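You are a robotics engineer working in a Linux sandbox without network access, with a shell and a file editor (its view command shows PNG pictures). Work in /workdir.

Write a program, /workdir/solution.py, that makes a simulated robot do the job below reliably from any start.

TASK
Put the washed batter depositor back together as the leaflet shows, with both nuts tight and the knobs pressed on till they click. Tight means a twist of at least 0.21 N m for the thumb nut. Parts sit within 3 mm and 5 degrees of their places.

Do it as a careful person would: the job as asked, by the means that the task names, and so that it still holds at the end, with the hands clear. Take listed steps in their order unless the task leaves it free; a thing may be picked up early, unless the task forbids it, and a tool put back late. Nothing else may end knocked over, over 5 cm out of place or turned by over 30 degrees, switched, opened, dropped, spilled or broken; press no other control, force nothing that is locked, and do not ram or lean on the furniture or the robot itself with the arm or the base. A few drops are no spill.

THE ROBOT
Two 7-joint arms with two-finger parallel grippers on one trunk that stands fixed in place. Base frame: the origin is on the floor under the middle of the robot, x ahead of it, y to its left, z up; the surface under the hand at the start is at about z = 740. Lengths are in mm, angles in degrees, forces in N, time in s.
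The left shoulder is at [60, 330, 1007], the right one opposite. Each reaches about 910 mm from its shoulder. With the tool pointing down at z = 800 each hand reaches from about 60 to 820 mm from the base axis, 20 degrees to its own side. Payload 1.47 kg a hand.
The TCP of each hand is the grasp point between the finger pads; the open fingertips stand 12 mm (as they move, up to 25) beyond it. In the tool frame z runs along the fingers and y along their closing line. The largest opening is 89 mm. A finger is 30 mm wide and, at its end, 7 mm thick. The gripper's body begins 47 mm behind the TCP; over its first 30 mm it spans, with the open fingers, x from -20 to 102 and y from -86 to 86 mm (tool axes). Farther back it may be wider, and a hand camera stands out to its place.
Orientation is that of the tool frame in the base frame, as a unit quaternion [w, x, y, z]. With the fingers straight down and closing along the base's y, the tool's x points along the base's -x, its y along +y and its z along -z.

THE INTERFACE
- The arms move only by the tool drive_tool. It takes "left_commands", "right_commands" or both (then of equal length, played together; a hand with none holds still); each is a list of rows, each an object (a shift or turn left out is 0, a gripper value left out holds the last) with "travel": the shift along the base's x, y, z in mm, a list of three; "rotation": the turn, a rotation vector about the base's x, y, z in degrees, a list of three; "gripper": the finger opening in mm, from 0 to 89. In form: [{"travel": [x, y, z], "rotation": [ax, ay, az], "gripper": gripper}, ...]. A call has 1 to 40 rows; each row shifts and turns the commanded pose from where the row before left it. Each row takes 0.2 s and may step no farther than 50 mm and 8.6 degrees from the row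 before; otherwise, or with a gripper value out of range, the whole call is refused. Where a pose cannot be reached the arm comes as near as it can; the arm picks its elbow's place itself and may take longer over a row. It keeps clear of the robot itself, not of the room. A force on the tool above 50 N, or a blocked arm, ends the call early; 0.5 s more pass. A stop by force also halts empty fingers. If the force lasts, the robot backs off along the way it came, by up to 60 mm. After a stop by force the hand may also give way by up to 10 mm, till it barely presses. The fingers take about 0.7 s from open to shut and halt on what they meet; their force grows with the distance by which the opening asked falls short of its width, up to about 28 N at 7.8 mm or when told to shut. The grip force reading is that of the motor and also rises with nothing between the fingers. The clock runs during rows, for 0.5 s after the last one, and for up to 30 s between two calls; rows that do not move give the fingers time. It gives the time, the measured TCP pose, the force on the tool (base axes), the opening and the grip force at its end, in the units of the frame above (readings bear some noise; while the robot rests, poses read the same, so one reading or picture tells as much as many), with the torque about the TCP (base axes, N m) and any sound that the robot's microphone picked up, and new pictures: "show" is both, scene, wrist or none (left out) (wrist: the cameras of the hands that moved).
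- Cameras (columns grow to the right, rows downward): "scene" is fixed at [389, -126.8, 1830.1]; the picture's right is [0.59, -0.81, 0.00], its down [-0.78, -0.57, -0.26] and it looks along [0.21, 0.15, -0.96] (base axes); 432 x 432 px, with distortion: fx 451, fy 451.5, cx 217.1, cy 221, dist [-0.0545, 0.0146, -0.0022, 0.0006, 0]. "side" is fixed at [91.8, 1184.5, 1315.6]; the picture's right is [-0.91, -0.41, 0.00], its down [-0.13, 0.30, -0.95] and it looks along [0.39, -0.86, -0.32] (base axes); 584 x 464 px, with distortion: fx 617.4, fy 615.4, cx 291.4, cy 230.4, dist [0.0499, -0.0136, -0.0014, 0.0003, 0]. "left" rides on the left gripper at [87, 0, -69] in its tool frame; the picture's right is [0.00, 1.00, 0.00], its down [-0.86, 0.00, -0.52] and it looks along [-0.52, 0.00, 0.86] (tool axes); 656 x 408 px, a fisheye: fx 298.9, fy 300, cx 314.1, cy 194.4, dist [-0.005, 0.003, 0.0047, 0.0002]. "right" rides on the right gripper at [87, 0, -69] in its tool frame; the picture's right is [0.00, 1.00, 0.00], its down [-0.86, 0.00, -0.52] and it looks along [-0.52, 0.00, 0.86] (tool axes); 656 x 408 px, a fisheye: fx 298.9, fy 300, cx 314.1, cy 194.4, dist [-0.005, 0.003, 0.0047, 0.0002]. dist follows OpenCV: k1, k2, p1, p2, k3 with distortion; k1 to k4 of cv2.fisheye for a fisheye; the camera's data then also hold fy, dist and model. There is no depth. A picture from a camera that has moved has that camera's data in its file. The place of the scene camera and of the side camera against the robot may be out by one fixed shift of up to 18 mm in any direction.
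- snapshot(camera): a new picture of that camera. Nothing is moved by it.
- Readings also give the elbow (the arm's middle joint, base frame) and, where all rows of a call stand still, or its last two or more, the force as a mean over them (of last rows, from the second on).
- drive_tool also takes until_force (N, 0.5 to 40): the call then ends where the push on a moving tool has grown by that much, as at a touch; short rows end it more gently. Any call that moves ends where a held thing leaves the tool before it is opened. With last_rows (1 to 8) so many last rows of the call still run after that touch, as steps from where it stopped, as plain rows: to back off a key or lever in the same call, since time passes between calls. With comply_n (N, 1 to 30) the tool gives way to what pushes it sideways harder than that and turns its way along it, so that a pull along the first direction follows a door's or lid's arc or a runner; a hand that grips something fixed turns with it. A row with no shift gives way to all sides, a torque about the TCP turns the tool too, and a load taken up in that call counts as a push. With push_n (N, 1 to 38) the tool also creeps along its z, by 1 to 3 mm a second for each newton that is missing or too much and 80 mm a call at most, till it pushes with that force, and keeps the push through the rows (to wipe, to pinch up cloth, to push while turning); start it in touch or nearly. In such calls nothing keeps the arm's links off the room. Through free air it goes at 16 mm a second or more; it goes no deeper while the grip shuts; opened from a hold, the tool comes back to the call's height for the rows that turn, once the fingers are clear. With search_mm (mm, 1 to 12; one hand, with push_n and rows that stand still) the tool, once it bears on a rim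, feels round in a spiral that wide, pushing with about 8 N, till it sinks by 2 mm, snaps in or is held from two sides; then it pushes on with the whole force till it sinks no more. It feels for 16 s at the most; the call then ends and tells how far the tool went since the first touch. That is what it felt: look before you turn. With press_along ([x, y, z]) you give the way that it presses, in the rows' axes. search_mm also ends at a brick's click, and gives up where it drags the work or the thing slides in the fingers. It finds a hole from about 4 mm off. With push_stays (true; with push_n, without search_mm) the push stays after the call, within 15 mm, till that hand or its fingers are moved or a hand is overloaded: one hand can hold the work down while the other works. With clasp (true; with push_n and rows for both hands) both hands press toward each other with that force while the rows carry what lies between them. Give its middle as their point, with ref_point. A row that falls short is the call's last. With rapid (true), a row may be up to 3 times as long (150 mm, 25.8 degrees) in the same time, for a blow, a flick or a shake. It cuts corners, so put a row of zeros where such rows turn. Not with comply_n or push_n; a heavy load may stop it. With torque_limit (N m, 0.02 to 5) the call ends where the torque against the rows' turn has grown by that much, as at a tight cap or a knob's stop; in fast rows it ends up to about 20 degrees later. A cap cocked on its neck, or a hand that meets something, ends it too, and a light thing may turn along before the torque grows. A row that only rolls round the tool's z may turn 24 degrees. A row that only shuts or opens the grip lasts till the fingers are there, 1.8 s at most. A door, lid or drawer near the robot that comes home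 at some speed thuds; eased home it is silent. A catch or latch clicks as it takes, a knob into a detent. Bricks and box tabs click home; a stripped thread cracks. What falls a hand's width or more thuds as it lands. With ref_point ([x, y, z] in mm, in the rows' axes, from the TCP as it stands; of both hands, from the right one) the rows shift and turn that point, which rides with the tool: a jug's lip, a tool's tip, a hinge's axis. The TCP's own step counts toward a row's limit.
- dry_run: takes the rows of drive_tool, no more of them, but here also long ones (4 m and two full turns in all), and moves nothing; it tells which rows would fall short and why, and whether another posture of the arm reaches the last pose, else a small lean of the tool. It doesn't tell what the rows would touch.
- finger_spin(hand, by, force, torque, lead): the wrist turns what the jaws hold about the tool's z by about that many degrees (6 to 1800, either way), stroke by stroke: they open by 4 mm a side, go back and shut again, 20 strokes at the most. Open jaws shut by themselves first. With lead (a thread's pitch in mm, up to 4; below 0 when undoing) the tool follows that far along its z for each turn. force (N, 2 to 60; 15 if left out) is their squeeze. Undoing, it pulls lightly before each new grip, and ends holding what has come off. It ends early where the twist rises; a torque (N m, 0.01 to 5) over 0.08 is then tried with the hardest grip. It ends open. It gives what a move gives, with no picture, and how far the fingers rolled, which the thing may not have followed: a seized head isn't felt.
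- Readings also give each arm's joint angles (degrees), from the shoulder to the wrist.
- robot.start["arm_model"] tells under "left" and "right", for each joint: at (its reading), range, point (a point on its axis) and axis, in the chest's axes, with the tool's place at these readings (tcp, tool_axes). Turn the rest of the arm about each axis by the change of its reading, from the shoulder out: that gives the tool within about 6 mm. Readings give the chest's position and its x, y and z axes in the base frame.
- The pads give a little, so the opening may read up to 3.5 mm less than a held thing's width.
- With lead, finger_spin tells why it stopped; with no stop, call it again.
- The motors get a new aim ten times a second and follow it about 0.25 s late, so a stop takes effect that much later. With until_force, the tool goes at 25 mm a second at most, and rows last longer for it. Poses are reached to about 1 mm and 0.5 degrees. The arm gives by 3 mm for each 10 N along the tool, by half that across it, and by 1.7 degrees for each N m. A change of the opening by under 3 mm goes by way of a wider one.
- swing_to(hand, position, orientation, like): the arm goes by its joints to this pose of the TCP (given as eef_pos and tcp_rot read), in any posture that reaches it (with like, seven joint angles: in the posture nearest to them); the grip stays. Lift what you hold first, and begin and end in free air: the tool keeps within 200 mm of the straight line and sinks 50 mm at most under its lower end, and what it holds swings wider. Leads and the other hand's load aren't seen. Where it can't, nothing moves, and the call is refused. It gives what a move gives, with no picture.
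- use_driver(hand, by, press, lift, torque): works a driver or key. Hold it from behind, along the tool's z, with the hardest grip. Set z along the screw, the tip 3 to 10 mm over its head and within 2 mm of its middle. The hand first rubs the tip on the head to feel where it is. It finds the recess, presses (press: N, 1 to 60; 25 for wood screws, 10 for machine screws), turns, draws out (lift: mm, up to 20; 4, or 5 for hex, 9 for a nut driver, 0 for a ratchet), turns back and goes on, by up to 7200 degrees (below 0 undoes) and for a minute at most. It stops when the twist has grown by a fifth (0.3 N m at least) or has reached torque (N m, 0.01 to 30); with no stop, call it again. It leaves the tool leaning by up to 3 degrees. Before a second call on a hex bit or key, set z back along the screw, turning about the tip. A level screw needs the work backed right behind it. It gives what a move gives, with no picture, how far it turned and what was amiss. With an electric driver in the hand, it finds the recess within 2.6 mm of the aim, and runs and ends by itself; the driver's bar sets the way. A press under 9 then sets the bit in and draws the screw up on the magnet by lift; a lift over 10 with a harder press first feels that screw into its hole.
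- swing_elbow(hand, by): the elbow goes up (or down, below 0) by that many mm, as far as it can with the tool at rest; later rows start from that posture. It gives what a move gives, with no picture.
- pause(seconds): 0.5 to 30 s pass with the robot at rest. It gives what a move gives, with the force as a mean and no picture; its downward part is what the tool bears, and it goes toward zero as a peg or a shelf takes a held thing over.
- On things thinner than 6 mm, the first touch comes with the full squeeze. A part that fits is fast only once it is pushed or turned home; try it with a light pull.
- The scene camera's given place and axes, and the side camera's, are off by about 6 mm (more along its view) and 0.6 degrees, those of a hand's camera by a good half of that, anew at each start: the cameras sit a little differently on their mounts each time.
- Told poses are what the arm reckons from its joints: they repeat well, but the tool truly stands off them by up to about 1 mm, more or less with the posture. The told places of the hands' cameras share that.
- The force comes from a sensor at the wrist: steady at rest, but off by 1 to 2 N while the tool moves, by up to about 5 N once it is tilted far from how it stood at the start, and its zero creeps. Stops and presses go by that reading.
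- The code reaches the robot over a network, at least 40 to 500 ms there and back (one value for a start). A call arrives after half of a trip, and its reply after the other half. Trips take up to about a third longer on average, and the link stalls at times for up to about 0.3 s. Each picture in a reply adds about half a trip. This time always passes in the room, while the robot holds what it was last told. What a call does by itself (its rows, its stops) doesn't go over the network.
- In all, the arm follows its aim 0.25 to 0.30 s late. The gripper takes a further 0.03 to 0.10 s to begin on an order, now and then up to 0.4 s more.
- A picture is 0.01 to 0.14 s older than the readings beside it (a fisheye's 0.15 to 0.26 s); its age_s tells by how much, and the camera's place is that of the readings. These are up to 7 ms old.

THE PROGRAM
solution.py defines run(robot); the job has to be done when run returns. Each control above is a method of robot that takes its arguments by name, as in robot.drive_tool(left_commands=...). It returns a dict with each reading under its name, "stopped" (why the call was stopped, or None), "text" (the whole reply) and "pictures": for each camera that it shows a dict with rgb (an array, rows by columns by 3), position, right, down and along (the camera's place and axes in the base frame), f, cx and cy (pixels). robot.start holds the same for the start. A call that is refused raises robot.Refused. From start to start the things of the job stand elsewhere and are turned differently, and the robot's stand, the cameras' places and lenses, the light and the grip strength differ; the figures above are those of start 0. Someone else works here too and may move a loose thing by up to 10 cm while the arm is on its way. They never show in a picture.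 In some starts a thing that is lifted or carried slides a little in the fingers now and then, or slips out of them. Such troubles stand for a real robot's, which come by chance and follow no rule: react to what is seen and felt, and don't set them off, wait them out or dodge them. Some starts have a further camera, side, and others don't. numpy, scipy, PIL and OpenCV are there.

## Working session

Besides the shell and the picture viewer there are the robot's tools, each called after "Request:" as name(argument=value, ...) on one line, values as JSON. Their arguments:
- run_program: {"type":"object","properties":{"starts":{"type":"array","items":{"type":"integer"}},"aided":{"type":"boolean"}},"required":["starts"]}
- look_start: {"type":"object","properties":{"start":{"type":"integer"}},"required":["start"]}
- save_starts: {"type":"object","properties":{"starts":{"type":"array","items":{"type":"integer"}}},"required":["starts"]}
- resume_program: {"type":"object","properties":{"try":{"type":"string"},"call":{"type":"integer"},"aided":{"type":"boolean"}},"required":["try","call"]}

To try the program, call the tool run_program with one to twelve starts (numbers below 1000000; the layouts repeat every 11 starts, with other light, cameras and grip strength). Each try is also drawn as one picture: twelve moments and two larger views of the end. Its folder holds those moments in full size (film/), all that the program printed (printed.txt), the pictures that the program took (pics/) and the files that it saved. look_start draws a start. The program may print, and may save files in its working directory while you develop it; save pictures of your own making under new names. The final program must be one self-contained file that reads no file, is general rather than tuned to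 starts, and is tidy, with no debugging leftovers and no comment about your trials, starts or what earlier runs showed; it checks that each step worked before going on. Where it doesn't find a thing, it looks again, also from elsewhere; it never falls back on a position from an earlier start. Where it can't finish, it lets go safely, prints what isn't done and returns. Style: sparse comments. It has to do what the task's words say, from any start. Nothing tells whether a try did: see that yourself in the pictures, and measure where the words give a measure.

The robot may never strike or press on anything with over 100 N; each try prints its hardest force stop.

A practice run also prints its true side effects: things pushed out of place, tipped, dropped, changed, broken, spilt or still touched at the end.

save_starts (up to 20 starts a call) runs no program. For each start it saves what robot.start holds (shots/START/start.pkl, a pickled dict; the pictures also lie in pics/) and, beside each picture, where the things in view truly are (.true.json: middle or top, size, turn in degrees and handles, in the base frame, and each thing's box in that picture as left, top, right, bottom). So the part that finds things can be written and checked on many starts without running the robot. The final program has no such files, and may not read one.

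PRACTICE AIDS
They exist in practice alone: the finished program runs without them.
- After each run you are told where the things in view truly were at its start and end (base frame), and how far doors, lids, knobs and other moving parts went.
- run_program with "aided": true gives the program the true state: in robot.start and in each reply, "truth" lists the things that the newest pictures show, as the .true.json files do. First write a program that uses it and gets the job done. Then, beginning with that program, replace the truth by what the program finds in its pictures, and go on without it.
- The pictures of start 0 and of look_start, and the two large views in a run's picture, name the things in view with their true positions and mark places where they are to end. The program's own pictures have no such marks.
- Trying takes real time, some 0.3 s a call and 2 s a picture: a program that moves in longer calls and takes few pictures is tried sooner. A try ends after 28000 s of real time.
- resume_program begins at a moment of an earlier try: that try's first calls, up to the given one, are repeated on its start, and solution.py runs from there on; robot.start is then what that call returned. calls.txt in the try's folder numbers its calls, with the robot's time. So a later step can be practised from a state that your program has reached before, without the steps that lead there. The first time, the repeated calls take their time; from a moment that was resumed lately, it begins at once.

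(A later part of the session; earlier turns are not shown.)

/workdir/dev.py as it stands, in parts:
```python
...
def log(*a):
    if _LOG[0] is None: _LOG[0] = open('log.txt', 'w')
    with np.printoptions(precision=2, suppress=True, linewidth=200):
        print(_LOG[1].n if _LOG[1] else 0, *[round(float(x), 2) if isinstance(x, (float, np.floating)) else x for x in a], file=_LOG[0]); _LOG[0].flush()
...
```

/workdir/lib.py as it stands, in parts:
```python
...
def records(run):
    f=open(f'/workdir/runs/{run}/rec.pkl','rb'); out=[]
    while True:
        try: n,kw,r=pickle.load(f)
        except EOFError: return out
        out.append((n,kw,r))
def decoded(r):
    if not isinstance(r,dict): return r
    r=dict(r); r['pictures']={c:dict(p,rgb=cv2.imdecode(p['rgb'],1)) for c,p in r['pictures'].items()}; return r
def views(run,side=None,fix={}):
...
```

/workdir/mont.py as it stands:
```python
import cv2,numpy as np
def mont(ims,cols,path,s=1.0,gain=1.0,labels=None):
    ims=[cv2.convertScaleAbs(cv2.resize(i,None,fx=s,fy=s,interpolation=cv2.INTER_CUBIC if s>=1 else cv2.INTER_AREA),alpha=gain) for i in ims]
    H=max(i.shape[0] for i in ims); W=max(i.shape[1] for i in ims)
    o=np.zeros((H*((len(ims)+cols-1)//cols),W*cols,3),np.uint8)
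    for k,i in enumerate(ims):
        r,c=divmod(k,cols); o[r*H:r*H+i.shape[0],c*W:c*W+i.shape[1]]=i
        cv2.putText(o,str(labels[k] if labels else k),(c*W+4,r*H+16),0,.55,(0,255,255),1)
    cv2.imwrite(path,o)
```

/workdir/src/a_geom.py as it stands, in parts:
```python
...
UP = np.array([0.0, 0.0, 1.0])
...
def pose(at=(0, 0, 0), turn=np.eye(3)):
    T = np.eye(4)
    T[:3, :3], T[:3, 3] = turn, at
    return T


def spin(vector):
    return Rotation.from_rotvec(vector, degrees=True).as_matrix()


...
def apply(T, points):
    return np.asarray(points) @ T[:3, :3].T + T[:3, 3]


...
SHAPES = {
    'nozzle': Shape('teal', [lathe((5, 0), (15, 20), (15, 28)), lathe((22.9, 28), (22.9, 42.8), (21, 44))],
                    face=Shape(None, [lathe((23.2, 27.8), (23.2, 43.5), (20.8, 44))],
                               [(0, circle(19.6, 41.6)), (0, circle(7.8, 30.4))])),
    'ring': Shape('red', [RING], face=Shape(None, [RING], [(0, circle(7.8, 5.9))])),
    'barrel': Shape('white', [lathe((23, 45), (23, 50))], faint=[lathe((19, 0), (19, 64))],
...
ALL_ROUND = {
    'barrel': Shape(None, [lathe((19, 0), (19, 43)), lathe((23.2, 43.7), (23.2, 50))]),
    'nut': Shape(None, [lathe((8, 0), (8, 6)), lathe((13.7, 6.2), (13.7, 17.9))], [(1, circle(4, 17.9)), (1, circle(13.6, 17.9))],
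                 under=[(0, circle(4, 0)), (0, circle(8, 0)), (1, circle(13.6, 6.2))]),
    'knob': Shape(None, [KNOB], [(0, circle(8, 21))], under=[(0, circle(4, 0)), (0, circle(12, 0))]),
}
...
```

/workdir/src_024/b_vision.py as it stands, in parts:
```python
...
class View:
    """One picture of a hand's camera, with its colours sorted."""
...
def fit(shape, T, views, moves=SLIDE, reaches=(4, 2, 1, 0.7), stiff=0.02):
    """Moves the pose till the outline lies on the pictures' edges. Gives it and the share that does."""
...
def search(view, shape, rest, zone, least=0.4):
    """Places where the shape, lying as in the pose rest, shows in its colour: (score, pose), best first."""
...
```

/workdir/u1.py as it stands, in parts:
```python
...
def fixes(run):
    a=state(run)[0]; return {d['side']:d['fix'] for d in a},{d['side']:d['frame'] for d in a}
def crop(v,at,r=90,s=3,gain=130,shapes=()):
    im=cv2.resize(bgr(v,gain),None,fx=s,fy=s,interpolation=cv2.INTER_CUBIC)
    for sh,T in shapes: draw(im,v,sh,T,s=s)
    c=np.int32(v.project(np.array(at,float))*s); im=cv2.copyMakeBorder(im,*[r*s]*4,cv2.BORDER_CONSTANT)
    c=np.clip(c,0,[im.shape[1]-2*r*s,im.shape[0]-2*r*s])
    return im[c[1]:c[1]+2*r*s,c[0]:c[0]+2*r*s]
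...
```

```bash
cd /workdir && cat src/f_job.py dev.py off.py; cat S B
```

```text
# ---------------------------------------------------------------- getting about and looking round

# held: the part's pose in the tool frame; seen: that pose as the camera made it out; width: that of the grip
Load = namedtuple('Load', 'part grip held seen width')


class Robot:
    """The two arms and what they know of the room."""

    def __init__(self, robot):
        self.robot, self.last = robot, robot.start
        self.arms = (Arm(self, 'right'), Arm(self, 'left'))
        self.room, self.views, self.load, self.busy, self.shaken = None, [], None, None, False

    def outline(self, opening, part=None, held=None):
        points = hand_points(opening, 8)
        return np.vstack(points + (apply(held, part.shape.all_points),) if part else points)

    def surroundings(self, opening):
        """The heights of things, and the points of the hand and its load that have to stay above them."""
        part, held = (self.load.part, self.load.held) if self.load else (None, None)
        return self.room.heights(part), self.outline(opening, part, held)

    def clearance(self, arm):
        """A test of whether tool poses keep the hand and its load off things."""
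        if self.room is None:
            return lambda tools: False
        heights, points = self.surroundings(arm.width)
        heights = grown(heights, 10)
        return lambda tools: sunk(heights, tools, points).max() < -8

    def travel(self, arm, goal, opening=None):
        """Takes the tool to the goal over the top of things, with the other arm out of the way."""
        if self.busy not in (None, arm):
            self.park()
        self.busy, start, step = arm, arm.tool, 25 if self.load else 40
        if np.linalg.norm((goal - start)[:2, 3]) > 8 or np.linalg.norm((goal - start)[:3, :3]) > 0.1:
            heights, points = self.surroundings(max(arm.width, opening or 0))
            poses = route(arm, heights, start, goal, points, low=bool(self.load))
            if poses is None:
                raise Trouble('no clear way')
            arm.glide(poses[0], step)
            arm.follow(poses[1:])
            ahead = arm.sweep([arm.tool, goal, raised(goal, -60)])
            for _ in range(3):
                if arm.discomfort(arm.reading('joint angles')) < 1.1 or not arm.repose(ahead):
                    break
        if opening and opening != arm.opening:
            arm.grip(opening)
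        arm.glide(goal, step)

    def park(self):
        arm = self.busy
        self.travel(arm, arm.rest)
        if np.abs(arm.reading('joint angles') - REST_JOINTS).max() > 45:
            arm.swing_to(REST_JOINTS)
        arm.parked, self.busy = True, None

    def look(self, arm):
        view = arm.look()
        self.room.carve(view)
        return view

    def vantage(self, spot, arms=None):
        """An arm, and a pose of its tool, from which the camera looks down on a spot."""
        heights, points = grown(self.room.heights(), 26), self.outline(89)
        for back, tilt in [(back, 31) for back in range(40, 260, 20)] + [(0, 15), (-30, 0), (-70, 0)]:
            for arm in sorted(arms or self.arms, key=lambda arm: -arm.sign * spot[1]):
                way = unit((spot - arm.shoulder) * [1, 1, 0])
                for height in (235, 290):
                    T = pose((*(spot - back * way)[:2], TABLE + height), tool_axes(np.degrees(np.arctan2(way[1], way[0])), tilt))
                    if strain(arm, T[None], 0)[0] < 0.6 and sunk(heights, T[None], points)[0] < -20:
                        return arm, T
        return None, None

    def look_down(self, spot, arms=None):
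        """A view of the spot from above, in a list that is empty if the hand can't get there."""
        arm, T = self.vantage(np.array([*spot[:2], TABLE]), arms)
        if arm is None:
            return []
        try:
            self.travel(arm, T, 89)
        except Trouble:
            return []
        return [self.look(arm)]

    def seek(self, kind, near):
        """Looks over the mat, outward from a point, till enough parts of the kind are known."""
        spots = block((400, 590, 790), np.arange(self.room.sides[0] + 110, self.room.sides[1] - 50, 190), [TABLE])
        views = []
        for spot in [near] + sorted(spots, key=lambda spot: np.linalg.norm((spot - near)[:2])):
            if not self.room.missing(kind):
                return
            view = self.look_down(spot)
            views = views[-2:] + view
            self.room.notice(view)
            if view and self.room.missing(kind):
                self.room.notice_astray(kind, views)
            log('  seek', kind, spot[:2], [(p.at, round(lean_of(p.T)), round(p.score, 2)) for p in self.room.loose(kind)])
        for part in self.room.loose(kind):
            part.misses = 0

    def free_spots(self, near, heights):
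        """Places on the mat with room round them, the roomiest and nearest to a point first."""
        room = cv2.distanceTransform(np.uint8(heights < TABLE + 1), cv2.DIST_L2, 5) * CELL
        spots = block(np.arange(380, 640, 10.0), np.arange(-420, 421, 10.0), [0.0])
        worth = np.minimum(room[cell_of(spots)], 110) - 0.15 * np.linalg.norm(spots[:, :2] - near, axis=1)
        best = []
        for spot in spots[np.argsort(-worth)]:
            if room[cell_of(spot)] > 40 and len(best) < 30 and all(np.linalg.norm(spot - other) > 35 for other in best):
                best.append(spot)
        return best

    def find_frame(self):
        found = [fit(FRAME_EDGES, T, self.views, SLIDE_AND_TURN, (12, 8, 5, 4))
                 for view in self.views for yaw in (0, -6, 6, -12, 12, -18, 18)
                 for _, T in search(view, FRAME, FRAME.resting(TABLE + 6.9, 0, yaw), (440, 860, -400, 400), 0.45)[:3]]
        T, match = max(found, key=lambda f: f[1], default=(None, 0))
        log('frame', [(round(m, 2), T[:2, 3]) for T, m in sorted(found, key=lambda f: -f[1])[:3]])
        return T if match > 0.4 else None

    def rechart(self, frame):
        self.room = Room(frame)
        for view in self.views:
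            self.room.carve(view)
        self.room.chart()
        for arm, edge in zip(self.arms, self.room.sides):
            arm.elbow_limit = max(arm.sign * edge - 146, 334)
            arm.rest[1, 3] = arm.sign * np.clip(arm.sign * edge - 200, 270, 330)

    def notice_glass(self, views):
        """The mat shows through the barrels, so they have to be known before the hand goes down."""
        self.room.merge([part for view in views for part in self.room.spot(view, 'barrel', TABLE, ZONE)], views)

    def feel_table(self, arm):
        """Touches the mat at a free spot. Gives its height, and views of the fingers over it."""
        def over(spot, height):
            return pose(spot + UP * (TABLE + height), tool_axes(arm.reaches(pose(spot + UP * 800, tool_axes(0, 0)))[1], 0))

        tried = []
        for _ in range(6):
            space = Space(self.room.heights())
            spots = (spot for spot in self.free_spots((560, self.room.frame[1, 3] + arm.sign * 120), space.maps[0])
                     if space.rate(arm, over(spot, 27)[None], 30, 170)[0] < 0.5 and tuple(spot) not in tried)
            spot = next(spots, None)
            if spot is None:
                break
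            tried.append(tuple(spot))
            self.travel(arm, over(spot, 190), 89)
            views = [self.look(arm)]
            self.notice_glass(views)
            if Space(self.room.heights()).rate(arm, over(spot, 27)[None], 30, 170)[0] > 0.5:
                continue
            if views[0].has('mat', circle(32, TABLE, *spot[:2])).mean() < 0.7:
                continue
            for opening in (60, 30):
                arm.grip(opening)
                views.append(self.look(arm))
            touched = not arm.shift(-UP * 142, 5, until_force=4) and arm.shift(-UP * 36, 1.2, until_force=3)
            level = arm.tool[2, 3] - fingertip(arm.width)
            log('level', level)
            arm.rise(TABLE + 160 - arm.tool[2, 3], 25)
            if touched and abs(level - TABLE) < 8:
                return level, views
        raise Trouble('the table was not found')

    def set_up(self, arm):
        """Finds how the arm's camera sits, and where the frame and the table are for this arm."""
        s, (x, y) = arm.sign, self.room.frame[:2, 3]
        own = s * np.clip(s * y, -30, 400)
        for higher in (0, 25, -15):
            views = []
            for at, psi, tilt in (((x - 135, own + s * 50, 1000), -s * 150, 0), ((x - 110, own + s * 40, 985), -s * 100, 10),
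                                  ((x - 45, own + s * 40, 980), -s * 45, 30), ((x - 25, own, 965), 0, 31),
                                  ((x - 60, own + s * 20, 950), s * 80, 0)):
                self.travel(arm, pose(at + UP * higher, tool_axes(psi, tilt)), 89)
                views.append(self.look(arm))
            self.room.chart()
            others = [self.views[self.arms.index(arm)]]
            for spot in ((x + 130, y + s * 110), (x + 50, y + s * 340)):
                others += self.look_down(spot, [arm])
                self.room.chart()
            self.notice_glass(views)
            start = self.room.frame.copy()
            start[2, 3], fingers = self.feel_table(arm)
            arm.fix, arm.frame, agree = calibrate(start, views, fingers)
            log('cal', arm.fix[:3, 3], arm.frame[:3, 3], turn_of(arm.frame[:3, :3])[2], agree)
            if agree > 0.75:
                for view in others:
                    view.mount(arm.fix)
                    view.mask_hand()
                self.views += views + others[1:] + fingers[:1]
                return
        raise Trouble('the frame could not be measured')

    def survey(self):
        self.views = [View(self.last['pictures'][arm.side], arm.width) for arm in self.arms]
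        frame = self.find_frame()
        for arm in self.arms:
            if frame is None:
                arm.glide(pose(arm.tool[:3, 3] + [110, 0, 0], tool_axes(180, -20)))
                self.views.append(arm.look())
                frame = self.find_frame()
        if frame is None:
            raise Trouble('the frame was not found')
        self.rechart(frame)
        self.busy = self.arms[1]
        for arm in self.arms:
            self.set_up(arm)
        self.rechart(self.arms[0].frame)
        self.room.notice(self.views)
        for kind in FLAT:
            self.room.notice_flat(kind, self.views)
        self.room.pin_fixtures()


# ---- dev harness
import pickle as _pk, sys as _sys, traceback as _tb, time as _tm
class _Rec:
    def __init__(s, robot):
        s.r, s.start, s.Refused, s.n, s.f = robot, robot.start, robot.Refused, 0, open('rec.pkl', 'wb')
        s.keep('start', {}, robot.start)
    def keep(s, name, kw, r):
        if isinstance(r, dict):
            r = dict(r); r['pictures'] = {c: dict(p, rgb=cv2.imencode('.png', p['rgb'], [cv2.IMWRITE_PNG_COMPRESSION, 1])[1]) for c, p in (r.get('pictures') or {}).items()}
        _pk.dump((name, kw, r), s.f); s.f.flush()
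    job, fate = None, (None, 0)
    def inject(s, kw):
        job = s.job
        if job and job.last['clock'] > CAP: raise SystemExit
        if not (DROPS and job and job.load and len(kw) == 1): return False
        rows = list(kw.values())[0]
        if len(rows) < 8: return False
        key = (id(job.load.part), job.load.part.T.tobytes())
        if s.fate[0] != key:
            rng = np.random.default_rng(int(abs(job.load.part.T[:3, 3].sum()) * 1000))
            drops = job.load.part.__dict__.get('drops', 0)
            p = DROPS.get(job.load.part.kind, 0) * (s.count.get(job.load.part.kind, 0) < 1) * (not job.load.part.fallen)
            s.fate = (key, int(rng.uniform(0.1, 1) * len(rows)) if rng.random() < p else -1)
        k = s.fate[1]
        if k < 0: return False
        s.fate = (key, -1); s.count[job.load.part.kind] = s.count.get(job.load.part.kind, 0) + 1
        arm = job.busy; rows[:] = (rows + [{}] * 4)[:k + 3] + [{}, dict(gripper=arm.opening)]; rows[:] = rows[:40]; k = len(rows) - 5
        rows[k] = dict(rows[k], gripper=min(arm.width + 12, 89)); rows[-1] = dict(gripper=arm.opening)
        log('DROP', job.load.part.kind, k)
        return True
    count = {}
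    def __getattr__(s, name):
        def call(**kw):
            s.n += 1
            fake = name == 'drive_tool' and s.inject(kw)
            try:
                r = getattr(s.r, name)(**kw)
                if fake: r = dict(r, stopped='INJECTED: the held thing left the tool')
            except s.Refused as e:
                s.keep(name, kw, str(e)); log('REFUSED', name, e); raise
            s.keep(name, kw, r)
            h = kw.get('hand') or ('left' if 'left_commands' in kw else 'right')
            if h + '_eef_pos' in r:
                rows = kw.get(h + '_commands') or []
                extra = [l for l in r['text'].split('\n') if l and not l.startswith(('left', 'right', 'chest', 'clock'))]
                o = {k: v for k, v in kw.items() if not k.endswith('commands') and k not in ('hand', 'position', 'orientation', 'like')}
                log('   ', name[:5], h[0], len(rows), o or '', r[h + '_eef_pos'], 'F', r[h + '_wrist_force'], 'w', r[h + '_width'], r[h + '_grasp_force'], 'E', int(r[h + '_elbow'][1]), r['stopped'] or '', extra or '')
            return r
        return call
_LOG = [None, None]
def log(*a):
    if _LOG[0] is None: _LOG[0] = open('log.txt', 'w')
    with np.printoptions(precision=2, suppress=True, linewidth=200):
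        print(_LOG[1].n if _LOG[1] else 0, *[round(float(x), 2) if isinstance(x, (float, np.floating)) else x for x in a], file=_LOG[0]); _LOG[0].flush()
def recorded(robot):
    _LOG[1] = _Rec(robot); return _LOG[1]

_STOP = [None]
def _dump(o):
    d = dict(o.__dict__)
    for k in ('robot', 'last'): d.pop(k, None)
    return d
def checkpoint(job, kind):
    import types
    arms = [{k: v for k, v in a.__dict__.items() if k not in ('robot', 'job')} for a in job.arms]
    room = {k: v for k, v in job.room.__dict__.items() if k not in ('voxels', 'parts')}
    parts = [{k: v for k, v in p.__dict__.items() if k not in ('shape', 'spec')} for p in job.room.parts]
    rest = {k: v for k, v in job.__dict__.items() if k not in ('robot', 'last', 'arms', 'room', 'views', 'load', 'busy')}
    views = [dict(w.__dict__, plain=None, image=np.uint8(np.clip(w.image * 80, 0, 255))) for w in job.views]
    import gzip
    n = _LOG[1].n
    _pk.dump((arms, room, parts, rest, job.arms.index(job.busy) if job.busy else None, job.robot.start['arm_model']), gzip.open('state_%d.pkl' % n, 'wb', 1))
    if not _STOP[0] or _STOP[0] != [id(w) for w in job.views]:
        _STOP[0] = [id(w) for w in job.views]; _pk.dump(views, gzip.open('views_%d.pkl' % n, 'wb', 1))
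    log('CHECKPOINT', kind, len(job.room.open_slots(kind)), job.last['clock'])
    if UNTIL == kind: raise SystemExit
def restore(robot, run, n):
    import gzip, glob
    arms, room, parts, rest, busy, model = _pk.load(gzip.open('/workdir/runs/%s/state_%d.pkl' % (run, n)))
    job = Job.__new__(Job); job.__dict__.update(rest); job.robot = robot; job.last = robot.start; job.load = None; job.__dict__.setdefault('shaken', False)
    robot.start.setdefault('arm_model', model)
    job.arms = tuple(Arm.__new__(Arm) for a in arms)
    for a, d in zip(job.arms, arms): a.__dict__.update(d); a.robot = robot; a.job = job
    job.room = Room(room['frame']); job.room.__dict__.update(room)
    for d in parts:
        p = Part(d['kind'], d['T']); p.__dict__.update(d); job.room.parts.append(p)
    job.busy = None if busy is None else job.arms[busy]
    k = max(m for m in (int(f.split('_')[-1][:-4]) for f in glob.glob('/workdir/runs/%s/views_*.pkl' % run)) if m <= n)
    job.views = []
    for d in _pk.load(gzip.open('/workdir/runs/%s/views_%d.pkl' % (run, k))):
        w = View.__new__(View); w.__dict__.update(d); w.image = np.float32(w.image) / 80; w.plain = None; job.views.append(w)
    return job
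def run(robot):
    robot = recorded(robot); t0 = _tm.process_time()
    try:
        if RESUME:
            robot.n = RESUME[1]; job = restore(robot, *RESUME)
        else:
            job = Job(robot); job.survey()
        robot.job = job
        try: job.assemble()
        except Trouble as trouble: log('GAVE UP', trouble, job.left_undone()); print('GAVE UP', trouble)
        job.persist(job.withdraw)
    except SystemExit: log('exit')
    except Exception: log(_tb.format_exc()); print(_tb.format_exc()[-100:])
    log('cpu', _tm.process_time() - t0)
from u1 import *
import types,json
from w1 import truth
G=globals()
exec(open('dev.py').read().split('def restore')[1].split('def run(')[0].join(['def restore','']),G); _pk=pickle
NAMES={'nozzle':'nozzle','seal ring':'ring','barrel':'barrel','piston':'piston','knob':'knob','clamp plate':'plate','push bar':'bar'}
class Fake:
    class Refused(Exception): pass
    def __init__(s,start): s.start=start
def load(run,n=None):
    ns=sorted(int(f.split('_')[-1][:-4]) for f in glob.glob(f'runs/{run}/state_*.pkl')); n=ns[0] if n is None else n
    R=records(run); n0=int(open(f'runs/{run}/log.txt').readline().split()[0]); n0=n0 if n0>5 else 0
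    job=restore(Fake(dict(R[n-n0][2],**{k:v for k,v in R[0][2].items() if k in('arm_model',)})),run,n)
    job.room.__dict__.setdefault('rails',np.zeros(CELLS,bool))
    return job
def compare(job,s):
    left=list(job.room.loose()); out=[]
    for t in truth(s):
        k=NAMES[t['name']]; c=np.array(t['centre'])
        m=[p for p in left if p.kind==k and np.linalg.norm((p.at-c)[:2])<14]
        if not m: out.append(f'MISSING {k} {c} tilt {t["tilt"]}'); continue
        left.remove(m[0]); e=np.linalg.norm((m[0].at-c)[:2])
        if e>3.5 or abs(lean_of(m[0].T)-t['tilt'])>8 or m[0].score<1.3: out.append(f'{k} e={e:.1f} lean {lean_of(m[0].T):.0f}/{t["tilt"]} s={m[0].score:.2f}')
    out+=[f'+{p.kind} {p.at.round()[:2]} {lean_of(p.T):.0f} {p.score:.2f}' for p in left]
    return '; '.join(out)
class Replay:
    class Refused(Exception): pass
    def __init__(s,run,n):
        s.R=records(run); s.n=n; s.start=dict(s.R[n][2],arm_model=s.R[0][2]['arm_model'])
    def __getattr__(s,name):
        def call(**kw):
            s.n+=1; nm,k,r=s.R[s.n]
            if nm!=name or ('show' in kw)!=('show' in k): raise SystemExit(f'diverged at {s.n}')
            if isinstance(r,str): raise s.Refused(r)
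            return decoded(r)
        return call
def before(run,call): return max(n for n in (int(f.split('_')[-1][:-4]) for f in glob.glob(f'runs/{run}/state_*.pkl')) if n<call)
def replay(run,call):
    n=before(run,call); return restore(Replay(run,n),run,n)
#!/bin/bash
# S runprefix: one line per run with its troubles
for r in runs/$1*; do echo "== $r $(tail -1 $r/log.txt)"; awk '/CHECKPOINT/{k=$3} /DROP/{printf "%s:DROP-%s ",$1,$3} /TROUBLE/{$2="";s=$0; sub(/^[0-9]+ +/,"",s); if (s!=last || NR-ln>200) printf "%s:%s[%s] ",$1,k,substr(s,1,22); else printf "+"; last=s; ln=NR} /leant/{printf "%s:LEANT ",$1} /REFUSED|Error|GAVE/{printf "%s ",substr($0,1,50)} END{print ""}' $r/log.txt | cut -c1-${2:-700}; done
#!/bin/bash
# B run from to: brief lines
./C $1 $2 $3 | grep -v "^[0-9]*     " | sed -e 's/np.float64//g; s/array//g' | tr -s ' ' | cut -c1-${4:-150}
```

```bash
cd /workdir && ls runs | grep 024; ./B 024_start78 335 620 170 | head -90; cat u1.py | head -40
```

```text
024_start66
024_start67
024_start68
024_start69
024_start70
024_start71
024_start72
024_start73
024_start74
024_start78
335 in hand [ 0.13 0.1 -0.23] 0.36 0.88
337 DROP barrel 28
337 TROUBLE it slipped from the fingers
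345 seek barrel [594.4 174.9] [(([447.27, 294.35, 787.96]), 0, (1.74)), (([489.98, 198.42, 763.59]), 83, (1.38))]
345 CHECKPOINT barrel 2 710.6
347 in slot barrel [-0.68 0.11 -1.68] 0.79 0.98
347 CHECKPOINT barrel 2 718.4
347 plan barrel [447.27 294.35 787.96] 0 left 1.01 [-15. 0.] 49 0.0 [-127.49 0. ] 0 
351 sight 1 [447.31 293.9 740.01] 0.65 free [452.3 292.71 741.01] 6.11 0.91
351 plan barrel [447.31 293.9 787.51] 0 left 4.78 [-15. 0.] 49 0.0 [-127.49 0. ] 0 
353 sight 2 [447.78 293.8 740.01] 0.74 free [447.15 293.79 739.66] 0.54 0.72
359 grip barrel 38.0 19.1 [-0.28 -0.3 -0.28]
360 in hand [ 0.04 0.04 -0.15] 0.35 0.81
364 in hand [ 0.05 0.1 -0.08] 0.09 0.89
370 lowered [0.31 0.43 0.54] [ 0.4 -0.5 0.7]
373 in slot barrel [-0.59 0.49 -0.1 ] 0.66 0.95
373 CHECKPOINT barrel 1 762.4
373 plan barrel [490.45 198.77 763.59] 81 left 20.79 [ 2.66 18. ] 57 None [-157.5 -46.01] -17 [409.12 5.49]
378 sight 1 [536.99 203.35 757.02] 0.46 free [536.66 203.33 756.74] 77.36 0.41
378 plan barrel [490.62 200.52 766.91] 78 left 22.42 [ 3.49 12. ] 57 None [-157.5 -48.98] -17 [408.59 5.28]
382 sight 2 [537.32 203.56 758.5 ] 0.38 free [536.54 203.2 755.42] 76.39 0.32
382 TROUBLE it has moved
386 CHECKPOINT barrel 1 789.1
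390 in slot barrel [-0.65 0.65 3.33] 0.78 0.94
390 in slot barrel [-0.67 0.51 -0.06] 1.0 1.0
390 CHECKPOINT barrel 1 797.8
390 plan barrel [490.71 197.9 763.59] 82 left 19.2 [-172.89 -18. ] 57 None [-120. 63.76] 0 [427.25 22.56]
395 sight 1 [538.06 199.65 759.68] 0.73 free [539.37 199.9 757.79] 84.9 0.82
395 plan barrel [490.76 197.68 763.6 ] 85 left 30.58 [-87.61 0. ] 77.07 None [-90. -0.] 85.26 [435.88 10. ]
399 sight 2 [538.32 199.84 759.11] 0.55 free [538.51 199.46 758.84] 85.07 0.57
399 TROUBLE it has moved
409 in slot barrel [-0.01 -0. -0.09] 0.02 0.0
409 seek barrel [506.9 198.2] [(([490.57, 198.95, 763.59]), 79, 1.3)]
415 in slot barrel [0.29 0.15 0.5 ] 0.13 0.09
415 seek barrel [590. 200.] [(([490.1 , 198.78, 763.59]), 83, 1.3)]
420 in slot barrel [-0.21 -0.06 -2.68] 0.21 0.21
420 seek barrel [400. 200.] [(([492.46, 199.13, 763.59]), 84, 1.3)]
425 in slot barrel [-0.01 -0.15 -1.77] 0.36 0.22
425 seek barrel [590. 10.] [(([492.46, 199.13, 763.59]), 84, 1.3)]
428 in slot barrel [ 0.37 0.45 -3.14] 0.19 0.03
428 seek barrel [590. 390.] [(([492.46, 199.13, 763.59]), 84, 1.3)]
431 in slot barrel [-0.04 -0.25 -3.31] 0.32 0.0
431 seek barrel [400. 10.] [(([492.46, 199.13, 763.59]), 84, 1.3)]
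439 in slot barrel [ 0.18 -0.02 7.3 ] 0.23 0.0
439 seek barrel [400. 390.] [(([492.3 , 198.51, 763.59]), 84, (1.61))]
444 in slot barrel [-0.03 0.01 0.64] 0.15 0.17
444 seek barrel [790. 200.] [(([492.3 , 198.51, 763.59]), 84, (1.61))]
446 in slot barrel [0. 0. 0.] 0.0 0.0
446 seek barrel [790. 10.] [(([492.3 , 198.51, 763.59]), 84, (1.61))]
448 in slot barrel [ 0.32 -0.43 7.77] 0.3 0.03
448 seek barrel [790. 390.] [(([492.3 , 198.51, 763.59]), 84, (1.61))]
453 in slot barrel [0.04 0.01 0.36] 0.19 0.0
453 seek barrel [ 590. -180.] [(([492.3 , 198.51, 763.59]), 84, (1.61))]
458 in slot barrel [0. 0. 0.] 0.0 0.0
458 seek barrel [590. 580.] [(([492.3 , 198.51, 763.59]), 84, (1.61))]
461 in slot barrel [-0.02 -0.11 -1.04] 0.16 0.0
461 seek barrel [ 400. -180.] [(([492.3 , 198.51, 763.59]), 84, (1.61))]
464 in slot barrel [0. 0. 0.] 0.0 0.0
464 seek barrel [400. 580.] [(([492.3 , 198.51, 763.59]), 84, (1.61))]
469 in slot barrel [-0.01 -0.19 -3.14] 0.19 0.05
469 seek barrel [ 790. -180.] [(([492.3 , 198.51, 763.59]), 84, (1.61))]
474 in slot barrel [0. 0. 0.] 0.0 0.0
474 seek barrel [790. 580.] [(([492.3 , 198.51, 763.59]), 84, (1.61))]
479 in slot barrel [0. 0. 0.] 0.0 0.0
479 seek barrel [ 590. -370.] [(([492.3 , 198.51, 763.59]), 84, (1.61))]
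479 seek barrel [ 400. -370.] [(([492.3 , 198.51, 763.59]), 84, (1.61))]
484 in slot barrel [0. 0. 0.] 0.0 0.0
484 seek barrel [ 790. -370.] [(([492.3 , 198.51, 763.59]), 84, (1.61))]
484 CHECKPOINT barrel 1 1076.7
490 in slot barrel [-0.47 -0.01 -1.49] 0.78 0.98
490 in slot barrel [-0.49 0.27 0.11] 1.0 1.0
490 CHECKPOINT barrel 1 1091.3
490 plan barrel [492.3 198.51 763.59] 84 left 26.29 [ 2.89 18. ] 57 None [-157.5 -48.8] -17 [408.62 -4.71]
495 sight 1 [537.31 203.36 757.48] 0.44 free [536.97 203.32 757.34] 78.0 0.48
495 TROUBLE it is not where it was
499 CHECKPOINT barrel 1 1106.9
503 in slot barrel [-0.6 0.37 3.36] 0.79 0.94
503 in slot barrel [-0.6 0.23 0.23] 1.0 1.0
503 CHECKPOINT barrel 1 1114.5
503 plan barrel [491.25 199.27 763.59] 82 left 30.16 [ 5.2 18. ] 57 None [-157.5 -47.33] -17 [408.88 -4.61]
508 sight 1 [536.99 203.33 756.97] 0.47 free [536.89 203.39 757.1 ] 77.24 0.39
508 plan barrel [490.66 200.76 767.15] 78 left 30.13 [3.17 0. ] 57.0 None [0. 0.] 77.62 [435.14 0. ]
513 sight 2 [537.45 203.71 758.72] 0.38 free [536.09 203.43 753.54] 79.39 0.4
513 TROUBLE it has moved
522 in slot barrel [-0.1 -0.09 2.65] 0.05 0.0
522 seek barrel [505.4 201.4] [(([490.72, 199.15, 763.59]), 79, 1.3)]
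528 in slot barrel [ 0.25 -0.25 0.9 ] 0.09 0.1
528 seek barrel [590. 196.] [(([490.72, 199.15, 763.59]), 79, 1.3)]
533 in slot barrel [-0.08 -0.18 2.88] 0.19 0.23
533 seek barrel [400. 196.] [(([492.67, 198.94, 763.59]), 85, 1.3)]
from lib import *
import gzip
def state(run,n=None):
    fs=sorted(glob.glob(f'/workdir/runs/{run}/state_*.pkl'),key=lambda f:int(f.split('_')[-1][:-4]))
    return pickle.load(gzip.open(fs[0] if n is None else f'/workdir/runs/{run}/state_{n}.pkl'))
def fixes(run):
    a=state(run)[0]; return {d['side']:d['fix'] for d in a},{d['side']:d['frame'] for d in a}
def crop(v,at,r=90,s=3,gain=130,shapes=()):
    im=cv2.resize(bgr(v,gain),None,fx=s,fy=s,interpolation=cv2.INTER_CUBIC)
    for sh,T in shapes: draw(im,v,sh,T,s=s)
    c=np.int32(v.project(np.array(at,float))*s); im=cv2.copyMakeBorder(im,*[r*s]*4,cv2.BORDER_CONSTANT)
    c=np.clip(c,0,[im.shape[1]-2*r*s,im.shape[0]-2*r*s])
    return im[c[1]:c[1]+2*r*s,c[0]:c[0]+2*r*s]
if __name__=='__main__':
    run='009_start2'; fx,F=fixes(run); V={v.call:v for v in views(run,None,fx)}
    print(sorted(V))
    N=SHAPES['nozzle'];R=SHAPES['ring']
    a=pose((662.52,471.45,740.04)); b=pose((781.87,89,740.04)); c=F['left']@pose((0,0,38)); r=pose((578.95,-42.26,740.04)); rs=F['left']@pose((0,0,69))
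    ims=[crop(V[k],apply(T,sh.middle),70,3,130,[(sh,T)]) for k,sh,T in((52,N,a),(55,N,a),(80,N,b),(83,N,b),(77,N,c),(147,R,r),(150,R,r),(155,R,r),(170,R,rs))]
    mont(ims,3,'v/a.png')
```

```bash
cd /workdir && cat lib.py | head -80; cat > x1.py <<'E'
from off import *
run='024_start78'; fx,F=fixes(run); V={v.call:v for v in views(run,None,fx)}
R=records(run)
for t in R[345][2]['truth']:
    if t['name']=='barrel': print(t)
E
python3 x1.py
```

```text
import glob
exec('\n'.join(open(f).read() for f in sorted(glob.glob('/workdir/'+__import__('os').environ.get('SRC','src')+'/[a-y]_*.py'))))
import pickle,time,sys
def log(*a): print(*a)
def checkpoint(*a): pass
from mont import mont
np.set_printoptions(precision=2,suppress=True,linewidth=170)
def bgr(v,gain=130): return np.uint8(np.clip(v.image[...,::-1]*gain,0,255))
def draw(im,v,shape,T,col=(0,255,255),s=1,n=120):
    P,N=shape.outline(T,v.eye,n)
    for p in v.project(P): cv2.circle(im,tuple(np.int32(np.round((p+.5)*s-.5))),0 if s<2 else 1,col,-1)
def classes(v):
    o=np.zeros(v.image.shape)
    for k,c in dict(red=(0,0,255),yellow=(0,255,255),teal=(0,200,0),white=(255,255,255),dark=(160,0,160),mat=(120,60,0)).items(): o+=v.maps[k][...,None]/255*c
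    return np.uint8(np.clip(o,0,255)*(.4+.6*v.clear[...,None]))
def records(run):
    f=open(f'/workdir/runs/{run}/rec.pkl','rb'); out=[]
    while True:
        try: n,kw,r=pickle.load(f)
        except EOFError: return out
        out.append((n,kw,r))
def decoded(r):
    if not isinstance(r,dict): return r
    r=dict(r); r['pictures']={c:dict(p,rgb=cv2.imdecode(p['rgb'],1)) for c,p in r['pictures'].items()}; return r
def views(run,side=None,fix={}):
    out=[]
    for i,(n,kw,r) in enumerate(records(run)):
        if isinstance(r,dict):
            for c in r['pictures']:
                if c in('left','right') and side in(None,c):
                    v=View(decoded(r)['pictures'][c],r[c+'_width'],fix.get(c,np.eye(4))); v.side=c; v.call=i; v.r=r; out.append(v)
    return out
{'name': 'barrel', 'centre': [677.0, 58.0, 847.0], 'size': [46.0, 46.0, 64.0], 'yaw': -162.0, 'tilt': 0, 'foot_top_z': [815.0, 879.0]}
{'name': 'barrel', 'centre': [508.0, 199.0, 762.0], 'size': [46.0, 46.0, 64.0], 'yaw': 96.0, 'tilt': 84, 'foot_top_z': [728.0, 795.0]}
{'name': 'barrel', 'centre': [449.0, 294.0, 772.0], 'size': [46.0, 46.0, 64.0], 'yaw': 9.0, 'tilt': 0, 'foot_top_z': [740.0, 804.0]}
```

```bash
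cd /workdir && cat > x1.py <<'E'
from off import *
run='024_start78'; fx,F=fixes(run); V={v.call:v for v in views(run,None,fx)}
sh=ALL_ROUND['barrel']; B=SHAPES['barrel']
T=pose((538.3,199.8,759.1),spin(UP*182.3)@spin([0,84.8,0]))
ims=[]
for k in (378,382,395,399,495,513):
    v=V[k]
    T2,m=fit(sh,T,[v],reaches=(1,))
    print(k,m,T2[:3,3])
    ims.append(crop(v,apply(T,UP*32),70,3,170,[(sh,T)]))
mont(ims,3,'v/a.png')
E
python3 x1.py
```

```text
378 0.26804123711340205 [538.93 199.79 759.1 ]
382 0.22916666666666666 [538.44 199.52 759.1 ]
395 0.7441860465116279 [538.17 199.63 759.1 ]
399 0.22105263157894736 [538.16 200.   759.1 ]
495 0.28865979381443296 [539.02 199.8  759.1 ]
513 0.4639175257731959 [538.02 199.66 759.1 ]
```

View /workdir/v/a.png

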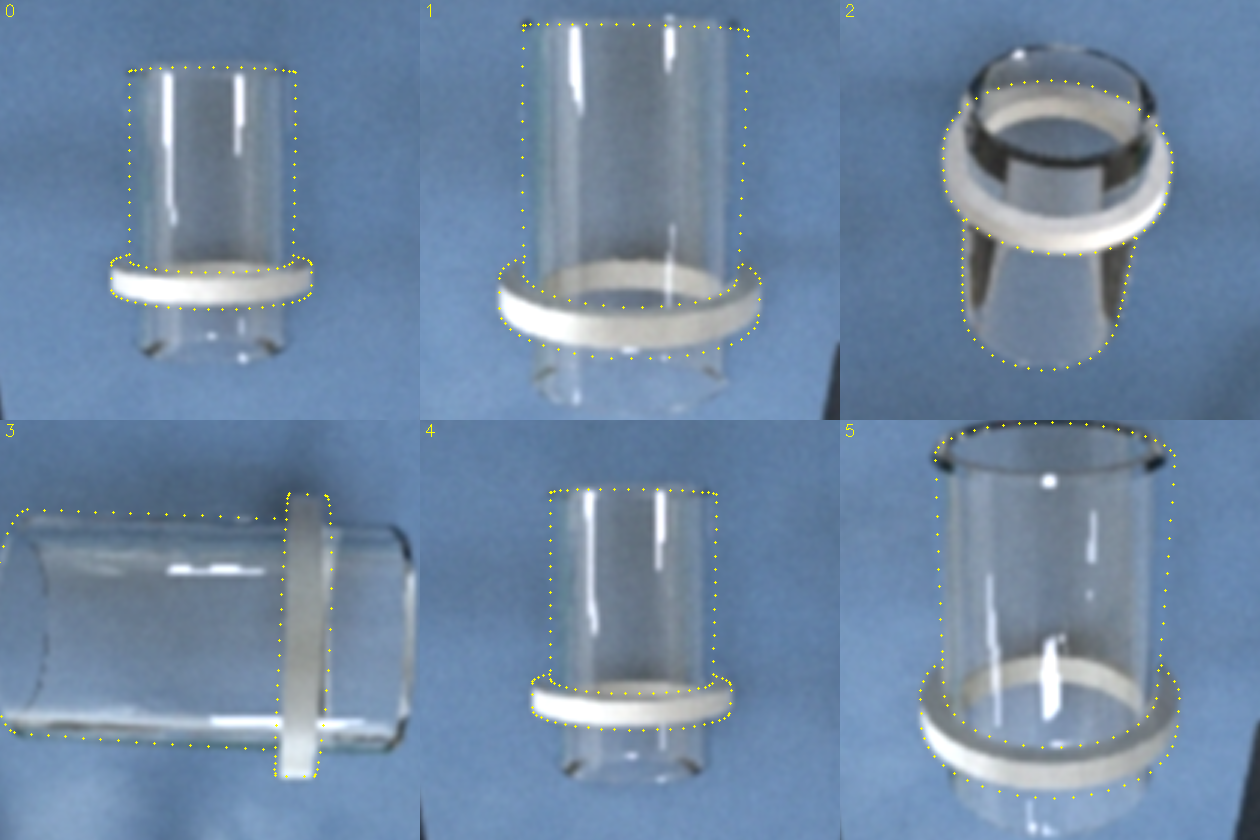

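```bash
cd /workdir && for r in runs/02[0-4]*; do awk -v r=$(basename $r) '/ plan /{l=0} / plan barrel/{s=$0; sub(/^[^]]*\] /,"",s); split(s,a," "); if (a[1]>30) l=1} /sight/{if(l) {printf "%s %s\n", r, substr($0,1,110)}}' $r/log.txt; done | tr -s ' ' | head -70
```

```text
020_start23 403 sight 1 [586.6 100.8 766.19] 0.37 free [587.88 103.54 766.48] 90.07 0.6
020_start23 408 sight 2 [587.12 108.13 761.3 ] 0.33 free [586.81 114.83 758.59] 85.4 0.23
020_start23 414 sight 1 [584.74 88.45 756.2 ] 0.44 free [585.4 85.92 757.31] 85.22 0.71
020_start23 419 sight 2 [585.74 86.3 753.62] 0.21 free [586.53 84.79 748.6 ] 78.47 0.23
022_start46 469 sight 1 [482.83 553.07 765.26] 0.1 free [482.78 552.82 765.19] 93.53 0.12
022_start46 493 sight 1 [640.53 290.84 760.2 ] 0.18 free [639.36 293.15 760.63] 83.8 0.24
022_start46 512 sight 1 [687.93 69.53 824.16] 0.0 free [687.93 69.53 824.16] 83.94 0.0
022_start48 450 sight 1 [554.08 -62.71 755.33] 0.46 free [553.93 -62.91 752.06] 80.3 0.51
022_start48 452 sight 2 [553.89 -63.66 755.31] 0.43 free [553.88 -63.74 755.49] 80.61 0.43
022_start48 459 sight 1 [553.94 -63.37 753.96] 0.47 free [554.01 -62.65 749.81] 80.07 0.58
022_start48 461 sight 2 [553.84 -63.94 753.93] 0.46 free [553.9 -63.78 754.07] 80.35 0.47
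022_start52 452 sight 1 [506.81 -70.92 759.77] 0.72 free [505.48 -70.63 757.71] 85.09 0.65
022_start52 454 sight 2 [506.86 -70.95 759.22] 0.74 free [506.35 -70.84 758.42] 84.54 0.76
023_start56 399 sight 1 [410.81 373.93 760.19] 0.78 free [411.08 374.38 758.62] 86.01 0.77
023_start56 401 sight 2 [410.88 373.58 760.09] 0.66 free [411.26 374.3 757.76] 85.66 0.68
023_start56 419 sight 1 [390.62 70.7 759.99] 0.73 free [391.87 71.76 758.3 ] 85.82 0.84
023_start56 421 sight 2 [390.23 70.46 760. ] 0.53 free [391.59 71.69 758.28] 85.53 0.8
023_start65 416 sight 1 [528.54 71.65 765.14] 0.4 free [526.3 73.25 758.15] 94.46 0.73
023_start65 418 sight 2 [528.6 71.87 764.83] 0.31 free [527.34 72.94 758.48] 90.3 0.61
023_start65 432 sight 1 [527.6 72.71 761.53] 0.61 free [526.41 73.04 757.24] 87.48 0.6
023_start65 437 sight 2 [529.26 72.27 760.49] 0.39 free [529.04 71.72 757.86] 84.06 0.58
023_start65 458 sight 1 [456.67 50.24 769.28] 0.28 free [456.61 50.28 769.42] 90.29 0.28
023_start65 505 sight 1 [ 678.31 -183.33 755.82] 0.27 free [ 678.42 -183.4 755.97] 86.89 0.27
023_start65 520 sight 1 [ 668.61 -183.31 766.11] 0.2 free [ 668.63 -183.28 766.32] 97.32 0.2
023_start65 535 sight 1 [ 684.27 -183.75 763.77] 0.29 free [ 685.81 -184.19 765.86] 101.32 0.4
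023_start65 554 sight 1 [ 672.67 -182.5 756.05] 0.29 free [ 672.51 -182.49 755.79] 74.38 0.27
023_start65 573 sight 1 [ 671.01 -182.64 753.9 ] 0.31 free [ 671.03 -182.67 753.9 ] 76.48 0.32
023_start65 592 sight 1 [ 668.84 -182.71 751.83] 0.28 free [ 668.43 -182.82 751.29] 69.99 0.28
023_start65 612 sight 1 [ 670.41 -182.05 753.55] 0.21 free [ 669.58 -181.96 752.2 ] 75.13 0.19
023_start65 631 sight 1 [ 670.73 -182.2 753.8 ] 0.23 free [ 670.83 -182.23 754. ] 75.51 0.23
023_start65 650 sight 1 [ 666.76 -182.27 750. ] 0.32 free [ 666.5 -182.78 749.93] 62.92 0.41
024_start67 407 sight 1 [839.94 163.11 758.05] 0.45 free [839.85 163.08 757.64] 78.71 0.46
024_start67 421 sight 1 [839.75 163.37 757.53] 0.44 free [839.67 163.29 757.26] 78.08 0.41
024_start67 501 sight 1 [839.6 163.21 756.9 ] 0.4 free [839.73 163.53 758.29] 77.91 0.52
024_start67 515 sight 1 [839.62 163.3 757.27] 0.48 free [839.82 163.3 757.89] 78.13 0.49
024_start67 517 sight 2 [839.83 163.62 758.74] 0.44 free [839.66 163.51 757.78] 77.47 0.47
024_start67 537 sight 1 [ 767.15 -134.37 784.9 ] 0.0 free [ 767.15 -134.37 784.9 ] 86.16 0.0
024_start67 621 sight 1 [840.73 160.99 758.87] 0.55 free [840.78 160.89 762.31] 83.12 0.52
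024_start67 624 sight 2 [840.44 159.92 759.24] 0.47 free [840.33 159.94 759.5 ] 81.1 0.42
024_start67 644 sight 1 [458.53 80.82 761.08] 0.52 free [458.63 80.93 760.41] 88.55 0.55
024_start67 646 sight 2 [457.84 80.56 761.29] 0.51 free [458.1 80.71 759.98] 86.96 0.5
024_start67 840 sight 1 [ 680.04 -137.36 750.44] 0.13 free [ 680.38 -132.02 752.08] 74.95 0.23
024_start67 852 sight 1 [ 688.19 -208.79 775.83] 0.0 free [ 688.19 -208.79 775.83] 84.1 0.0
024_start67 873 sight 1 [ 701.13 -224.46 776.3 ] 0.4 free [ 701.15 -224.49 776.29] 85.33 0.46
024_start67 885 sight 1 [ 668.89 -133.04 766.82] 0.16 free [ 668.85 -132.96 766.84] 96.52 0.18
024_start67 897 sight 1 [ 684.39 -133.29 762.8 ] 0.34 free [ 685.16 -133.47 763.48] 98.23 0.34
024_start67 905 sight 1 [ 672.09 -131.72 755.61] 0.25 free [ 672.82 -131.77 756.95] 77.8 0.31
024_start68 369 sight 1 [599.1 54.35 761.36] 0.53 free [599.06 54.33 761.45] 85.21 0.51
024_start68 372 sight 2 [599.13 54.61 760.9 ] 0.47 free [599.34 54.75 760.52] 85.53 0.44
024_start68 391 sight 1 [466.97 121.17 761.5 ] 0.66 free [468.3 121.19 759.27] 85.4 0.75
024_start68 394 sight 2 [467.11 120.77 761.09] 0.73 free [467.94 120.72 759.81] 85.3 0.79
024_start69 399 sight 1 [675.46 -51.29 841.26] 0.0 free [675.46 -51.29 841.26] 83.98 0.0
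024_start69 422 sight 1 [430.08 -73.5 761.04] 0.86 free [429.36 -74.35 759.48] 84.85 0.92
024_start69 424 sight 2 [429.92 -73.78 759.95] 0.74 free [429.59 -74.21 759.36] 84.43 0.8
024_start69 481 sight 1 [ 688.68 -384.08 769.68] 0.59 free [ 689.37 -384.43 772.22] 101.6 0.57
024_start69 486 sight 2 [ 688.69 -384.14 769.63] 0.41 free [ 689.79 -384.73 773.76] 101.81 0.46
024_start69 500 sight 1 [ 685. -376.23 763.59] 0.62 free [ 685.03 -376.31 763.38] 89.35 0.64
024_start69 503 sight 2 [ 685.04 -375.7 763.31] 0.44 free [ 685.51 -377.03 758.81] 88.75 0.5
024_start69 518 sight 1 [ 672.81 -381.04 756.23] 0.22 free [ 671.55 -381.31 754.52] 77.13 0.35
024_start69 533 sight 1 [ 669.93 -381.56 753.63] 0.29 free [ 669.42 -381.86 753.33] 72.47 0.29
024_start69 548 sight 1 [ 670.82 -381.37 754.74] 0.28 free [ 670.87 -381.39 754.87] 75.92 0.29
024_start69 563 sight 1 [ 666.45 -381.43 750.39] 0.27 free [ 666.18 -381.62 750.4 ] 62.2 0.43
024_start69 578 sight 1 [ 669.69 -380.6 753.35] 0.26 free [ 668.98 -380.44 752.05] 73.35 0.25
024_start69 593 sight 1 [ 670.44 -381.14 754.2 ] 0.28 free [ 670.29 -381.17 754.2 ] 74.47 0.28
024_start70 354 sight 1 [773.9 196.33 762.34] 0.53 free [773.95 196.37 762.74] 89.7 0.51
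024_start70 356 sight 2 [773.9 196.34 763.13] 0.57 free [773.93 196.34 763.27] 90.01 0.57
024_start70 377 sight 1 [552.72 35.35 759.77] 0.73 free [554.16 37.18 758.14] 84.64 0.85
024_start70 381 sight 2 [553.15 35.92 759.18] 0.75 free [553.77 36.7 758.62] 84.49 0.81
024_start78 378 sight 1 [536.99 203.35 757.02] 0.46 free [536.66 203.33 756.74] 77.36 0.41
024_start78 382 sight 2 [537.32 203.56 758.5 ] 0.38 free [536.54 203.2 755.42] 76.39 0.32
```

```bash
cd /workdir && cat > x2.py <<'E'
from off import *
import re
cases=[]
for run in sorted(glob.glob('runs/02[0-4]*')):
    run=run[5:]; l=False; cur=[]
    for line in open(f'runs/{run}/log.txt'):
        if ' plan ' in line:
            m=re.search(r'plan barrel \[([^]]*)\] (\d+)',line); l=bool(m and int(m.group(2))>30)
        if 'sight' in line and l:
            m=re.match(r'(\d+)\s+sight (\d) \[([^]]*)\]',line); cur.append((int(m.group(1)),int(m.group(2)),np.array(m.group(3).split(),float),at))
        if ' plan barrel' in line: at=np.array(re.search(r'plan barrel \[([^]]*)\]',line).group(1).split(),float)
    if not cur: continue
    fx,F=fixes(run); R=records(run)
    def view(i):
        r=R[i][2]; c=[c for c in r['pictures'] if c in('left','right')][0]
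        return View(decoded(r)['pictures'][c],r[c+'_width'],fx[c]),F[c]
    first=None
    for call,n,foot,at in cur:
        v,f=view(call)
        tr=[t for t in R[call][2].get('truth',[]) if t['name']=='barrel' and np.linalg.norm(np.array(t['centre'][:2])-at[:2])<35]
        vs=[v] if n==1 else [first,v]
        if n==1: first=v
        cases.append(dict(run=run,call=call,views=[dict(w.__dict__) for w in vs],foot=foot,at=at,level=f[2,3],truth=tr[0] if tr else None,aided='truth' in R[call][2]))
pickle.dump(cases,open('/tmp/barrels.pkl','wb'))
print(len(cases))
for c in cases: print(c['run'],c['call'],len(c['views']),c['at'],c['aided'],c['truth'] and (c['truth']['centre'],c['truth']['tilt']))
E
python3 x2.py | tr -s ' ' | awk 'NR%2==1' | head -50
```

```text
82
020_start23 408 2 [634.09 99.84 765.58] True None
020_start23 419 2 [631.66 87.69 763.53] True None
022_start46 493 1 [613.48 258.92 763.18] False None
022_start48 450 1 [508.38 -52.92 762.83] False None
022_start48 459 1 [508.27 -52.93 762.83] False None
022_start52 452 1 [552.86 -85.46 763.21] False None
023_start56 399 1 [374.16 342.53 763.26] True ([387.0, 353.0, 762.0], 84)
023_start56 419 1 [352.87 43.92 763.26] True ([366.0, 53.0, 761.0], 86)
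023_start65 416 1 [573.13 55.98 763.54] True ([558.0, 62.0, 762.0], 84)
023_start65 432 1 [571.78 56.17 758.23] True ([558.0, 62.0, 762.0], 84)
023_start65 458 1 [416.08 49.1 769.74] True ([426.0, 57.0, 766.0], 104)
023_start65 520 1 [ 621.7 -187. 763.54] True None
023_start65 554 1 [ 627.54 -184.43 763.54] True None
023_start65 592 1 [ 623.41 -184.69 763.54] True None
023_start65 631 1 [ 623.78 -185.39 763.54] True None
024_start67 407 1 [794.06 165.45 764.06] True ([809.0, 164.0, 762.0], 84)
024_start67 501 1 [793.41 165.57 764.06] True ([809.0, 164.0, 762.0], 84)
024_start67 517 2 [793.43 168.09 767.26] True ([809.0, 164.0, 762.0], 84)
024_start67 621 1 [795.16 165.72 764.06] True ([809.0, 164.0, 762.0], 84)
024_start67 644 1 [427.83 44.21 764.06] True ([438.0, 58.0, 761.0], 85)
024_start67 840 1 [ 731.3 -143.92 764.06] True None
024_start67 873 1 [ 749.15 -227.69 779.13] True None
024_start67 897 1 [ 731.46 -134.2 764.06] True None
024_start68 369 1 [561.38 84.98 763.69] True ([574.0, 76.0, 762.0], 84)
024_start68 391 1 [420.16 129.07 764.84] True ([435.0, 120.0, 762.0], 84)
024_start69 399 1 [674.29 -98.52 846.24] True ([678.0, -68.0, 847.0], 1)
024_start69 424 2 [461.85 -38.42 765.08] True ([451.0, -51.0, 762.0], 84)
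024_start69 486 2 [ 735.24 -383.72 760.3 ] True None
024_start69 503 2 [ 732.49 -377.14 764.12] True None
024_start69 533 1 [ 623.43 -383.39 764.24] True None
024_start69 563 1 [ 623.68 -383.96 764.24] True None
024_start69 593 1 [ 623.58 -383.45 764.24] True None
024_start70 356 2 [819.48 209.7 762.62] True ([802.0, 206.0, 764.0], 92)
024_start70 381 2 [521.5 -0.16 764.4 ] True ([533.0, 14.0, 762.0], 84)
024_start78 382 2 [490.62 200.52 766.91] True ([508.0, 199.0, 762.0], 84)
024_start78 399 2 [490.76 197.68 763.6 ] True ([508.0, 199.0, 762.0], 84)
024_start78 508 1 [491.25 199.27 763.59] True ([508.0, 199.0, 762.0], 84)
024_start78 591 1 [492.28 198.52 763.59] True ([508.0, 199.0, 762.0], 84)
024_start78 609 1 [566.96 67.41 763.59] True None
024_start78 698 2 [492.06 197.37 762.9 ] True ([508.0, 199.0, 762.0], 84)
024_start78 718 2 [436.25 7.29 763.53] True ([428.0, 22.0, 762.0], 84)
```

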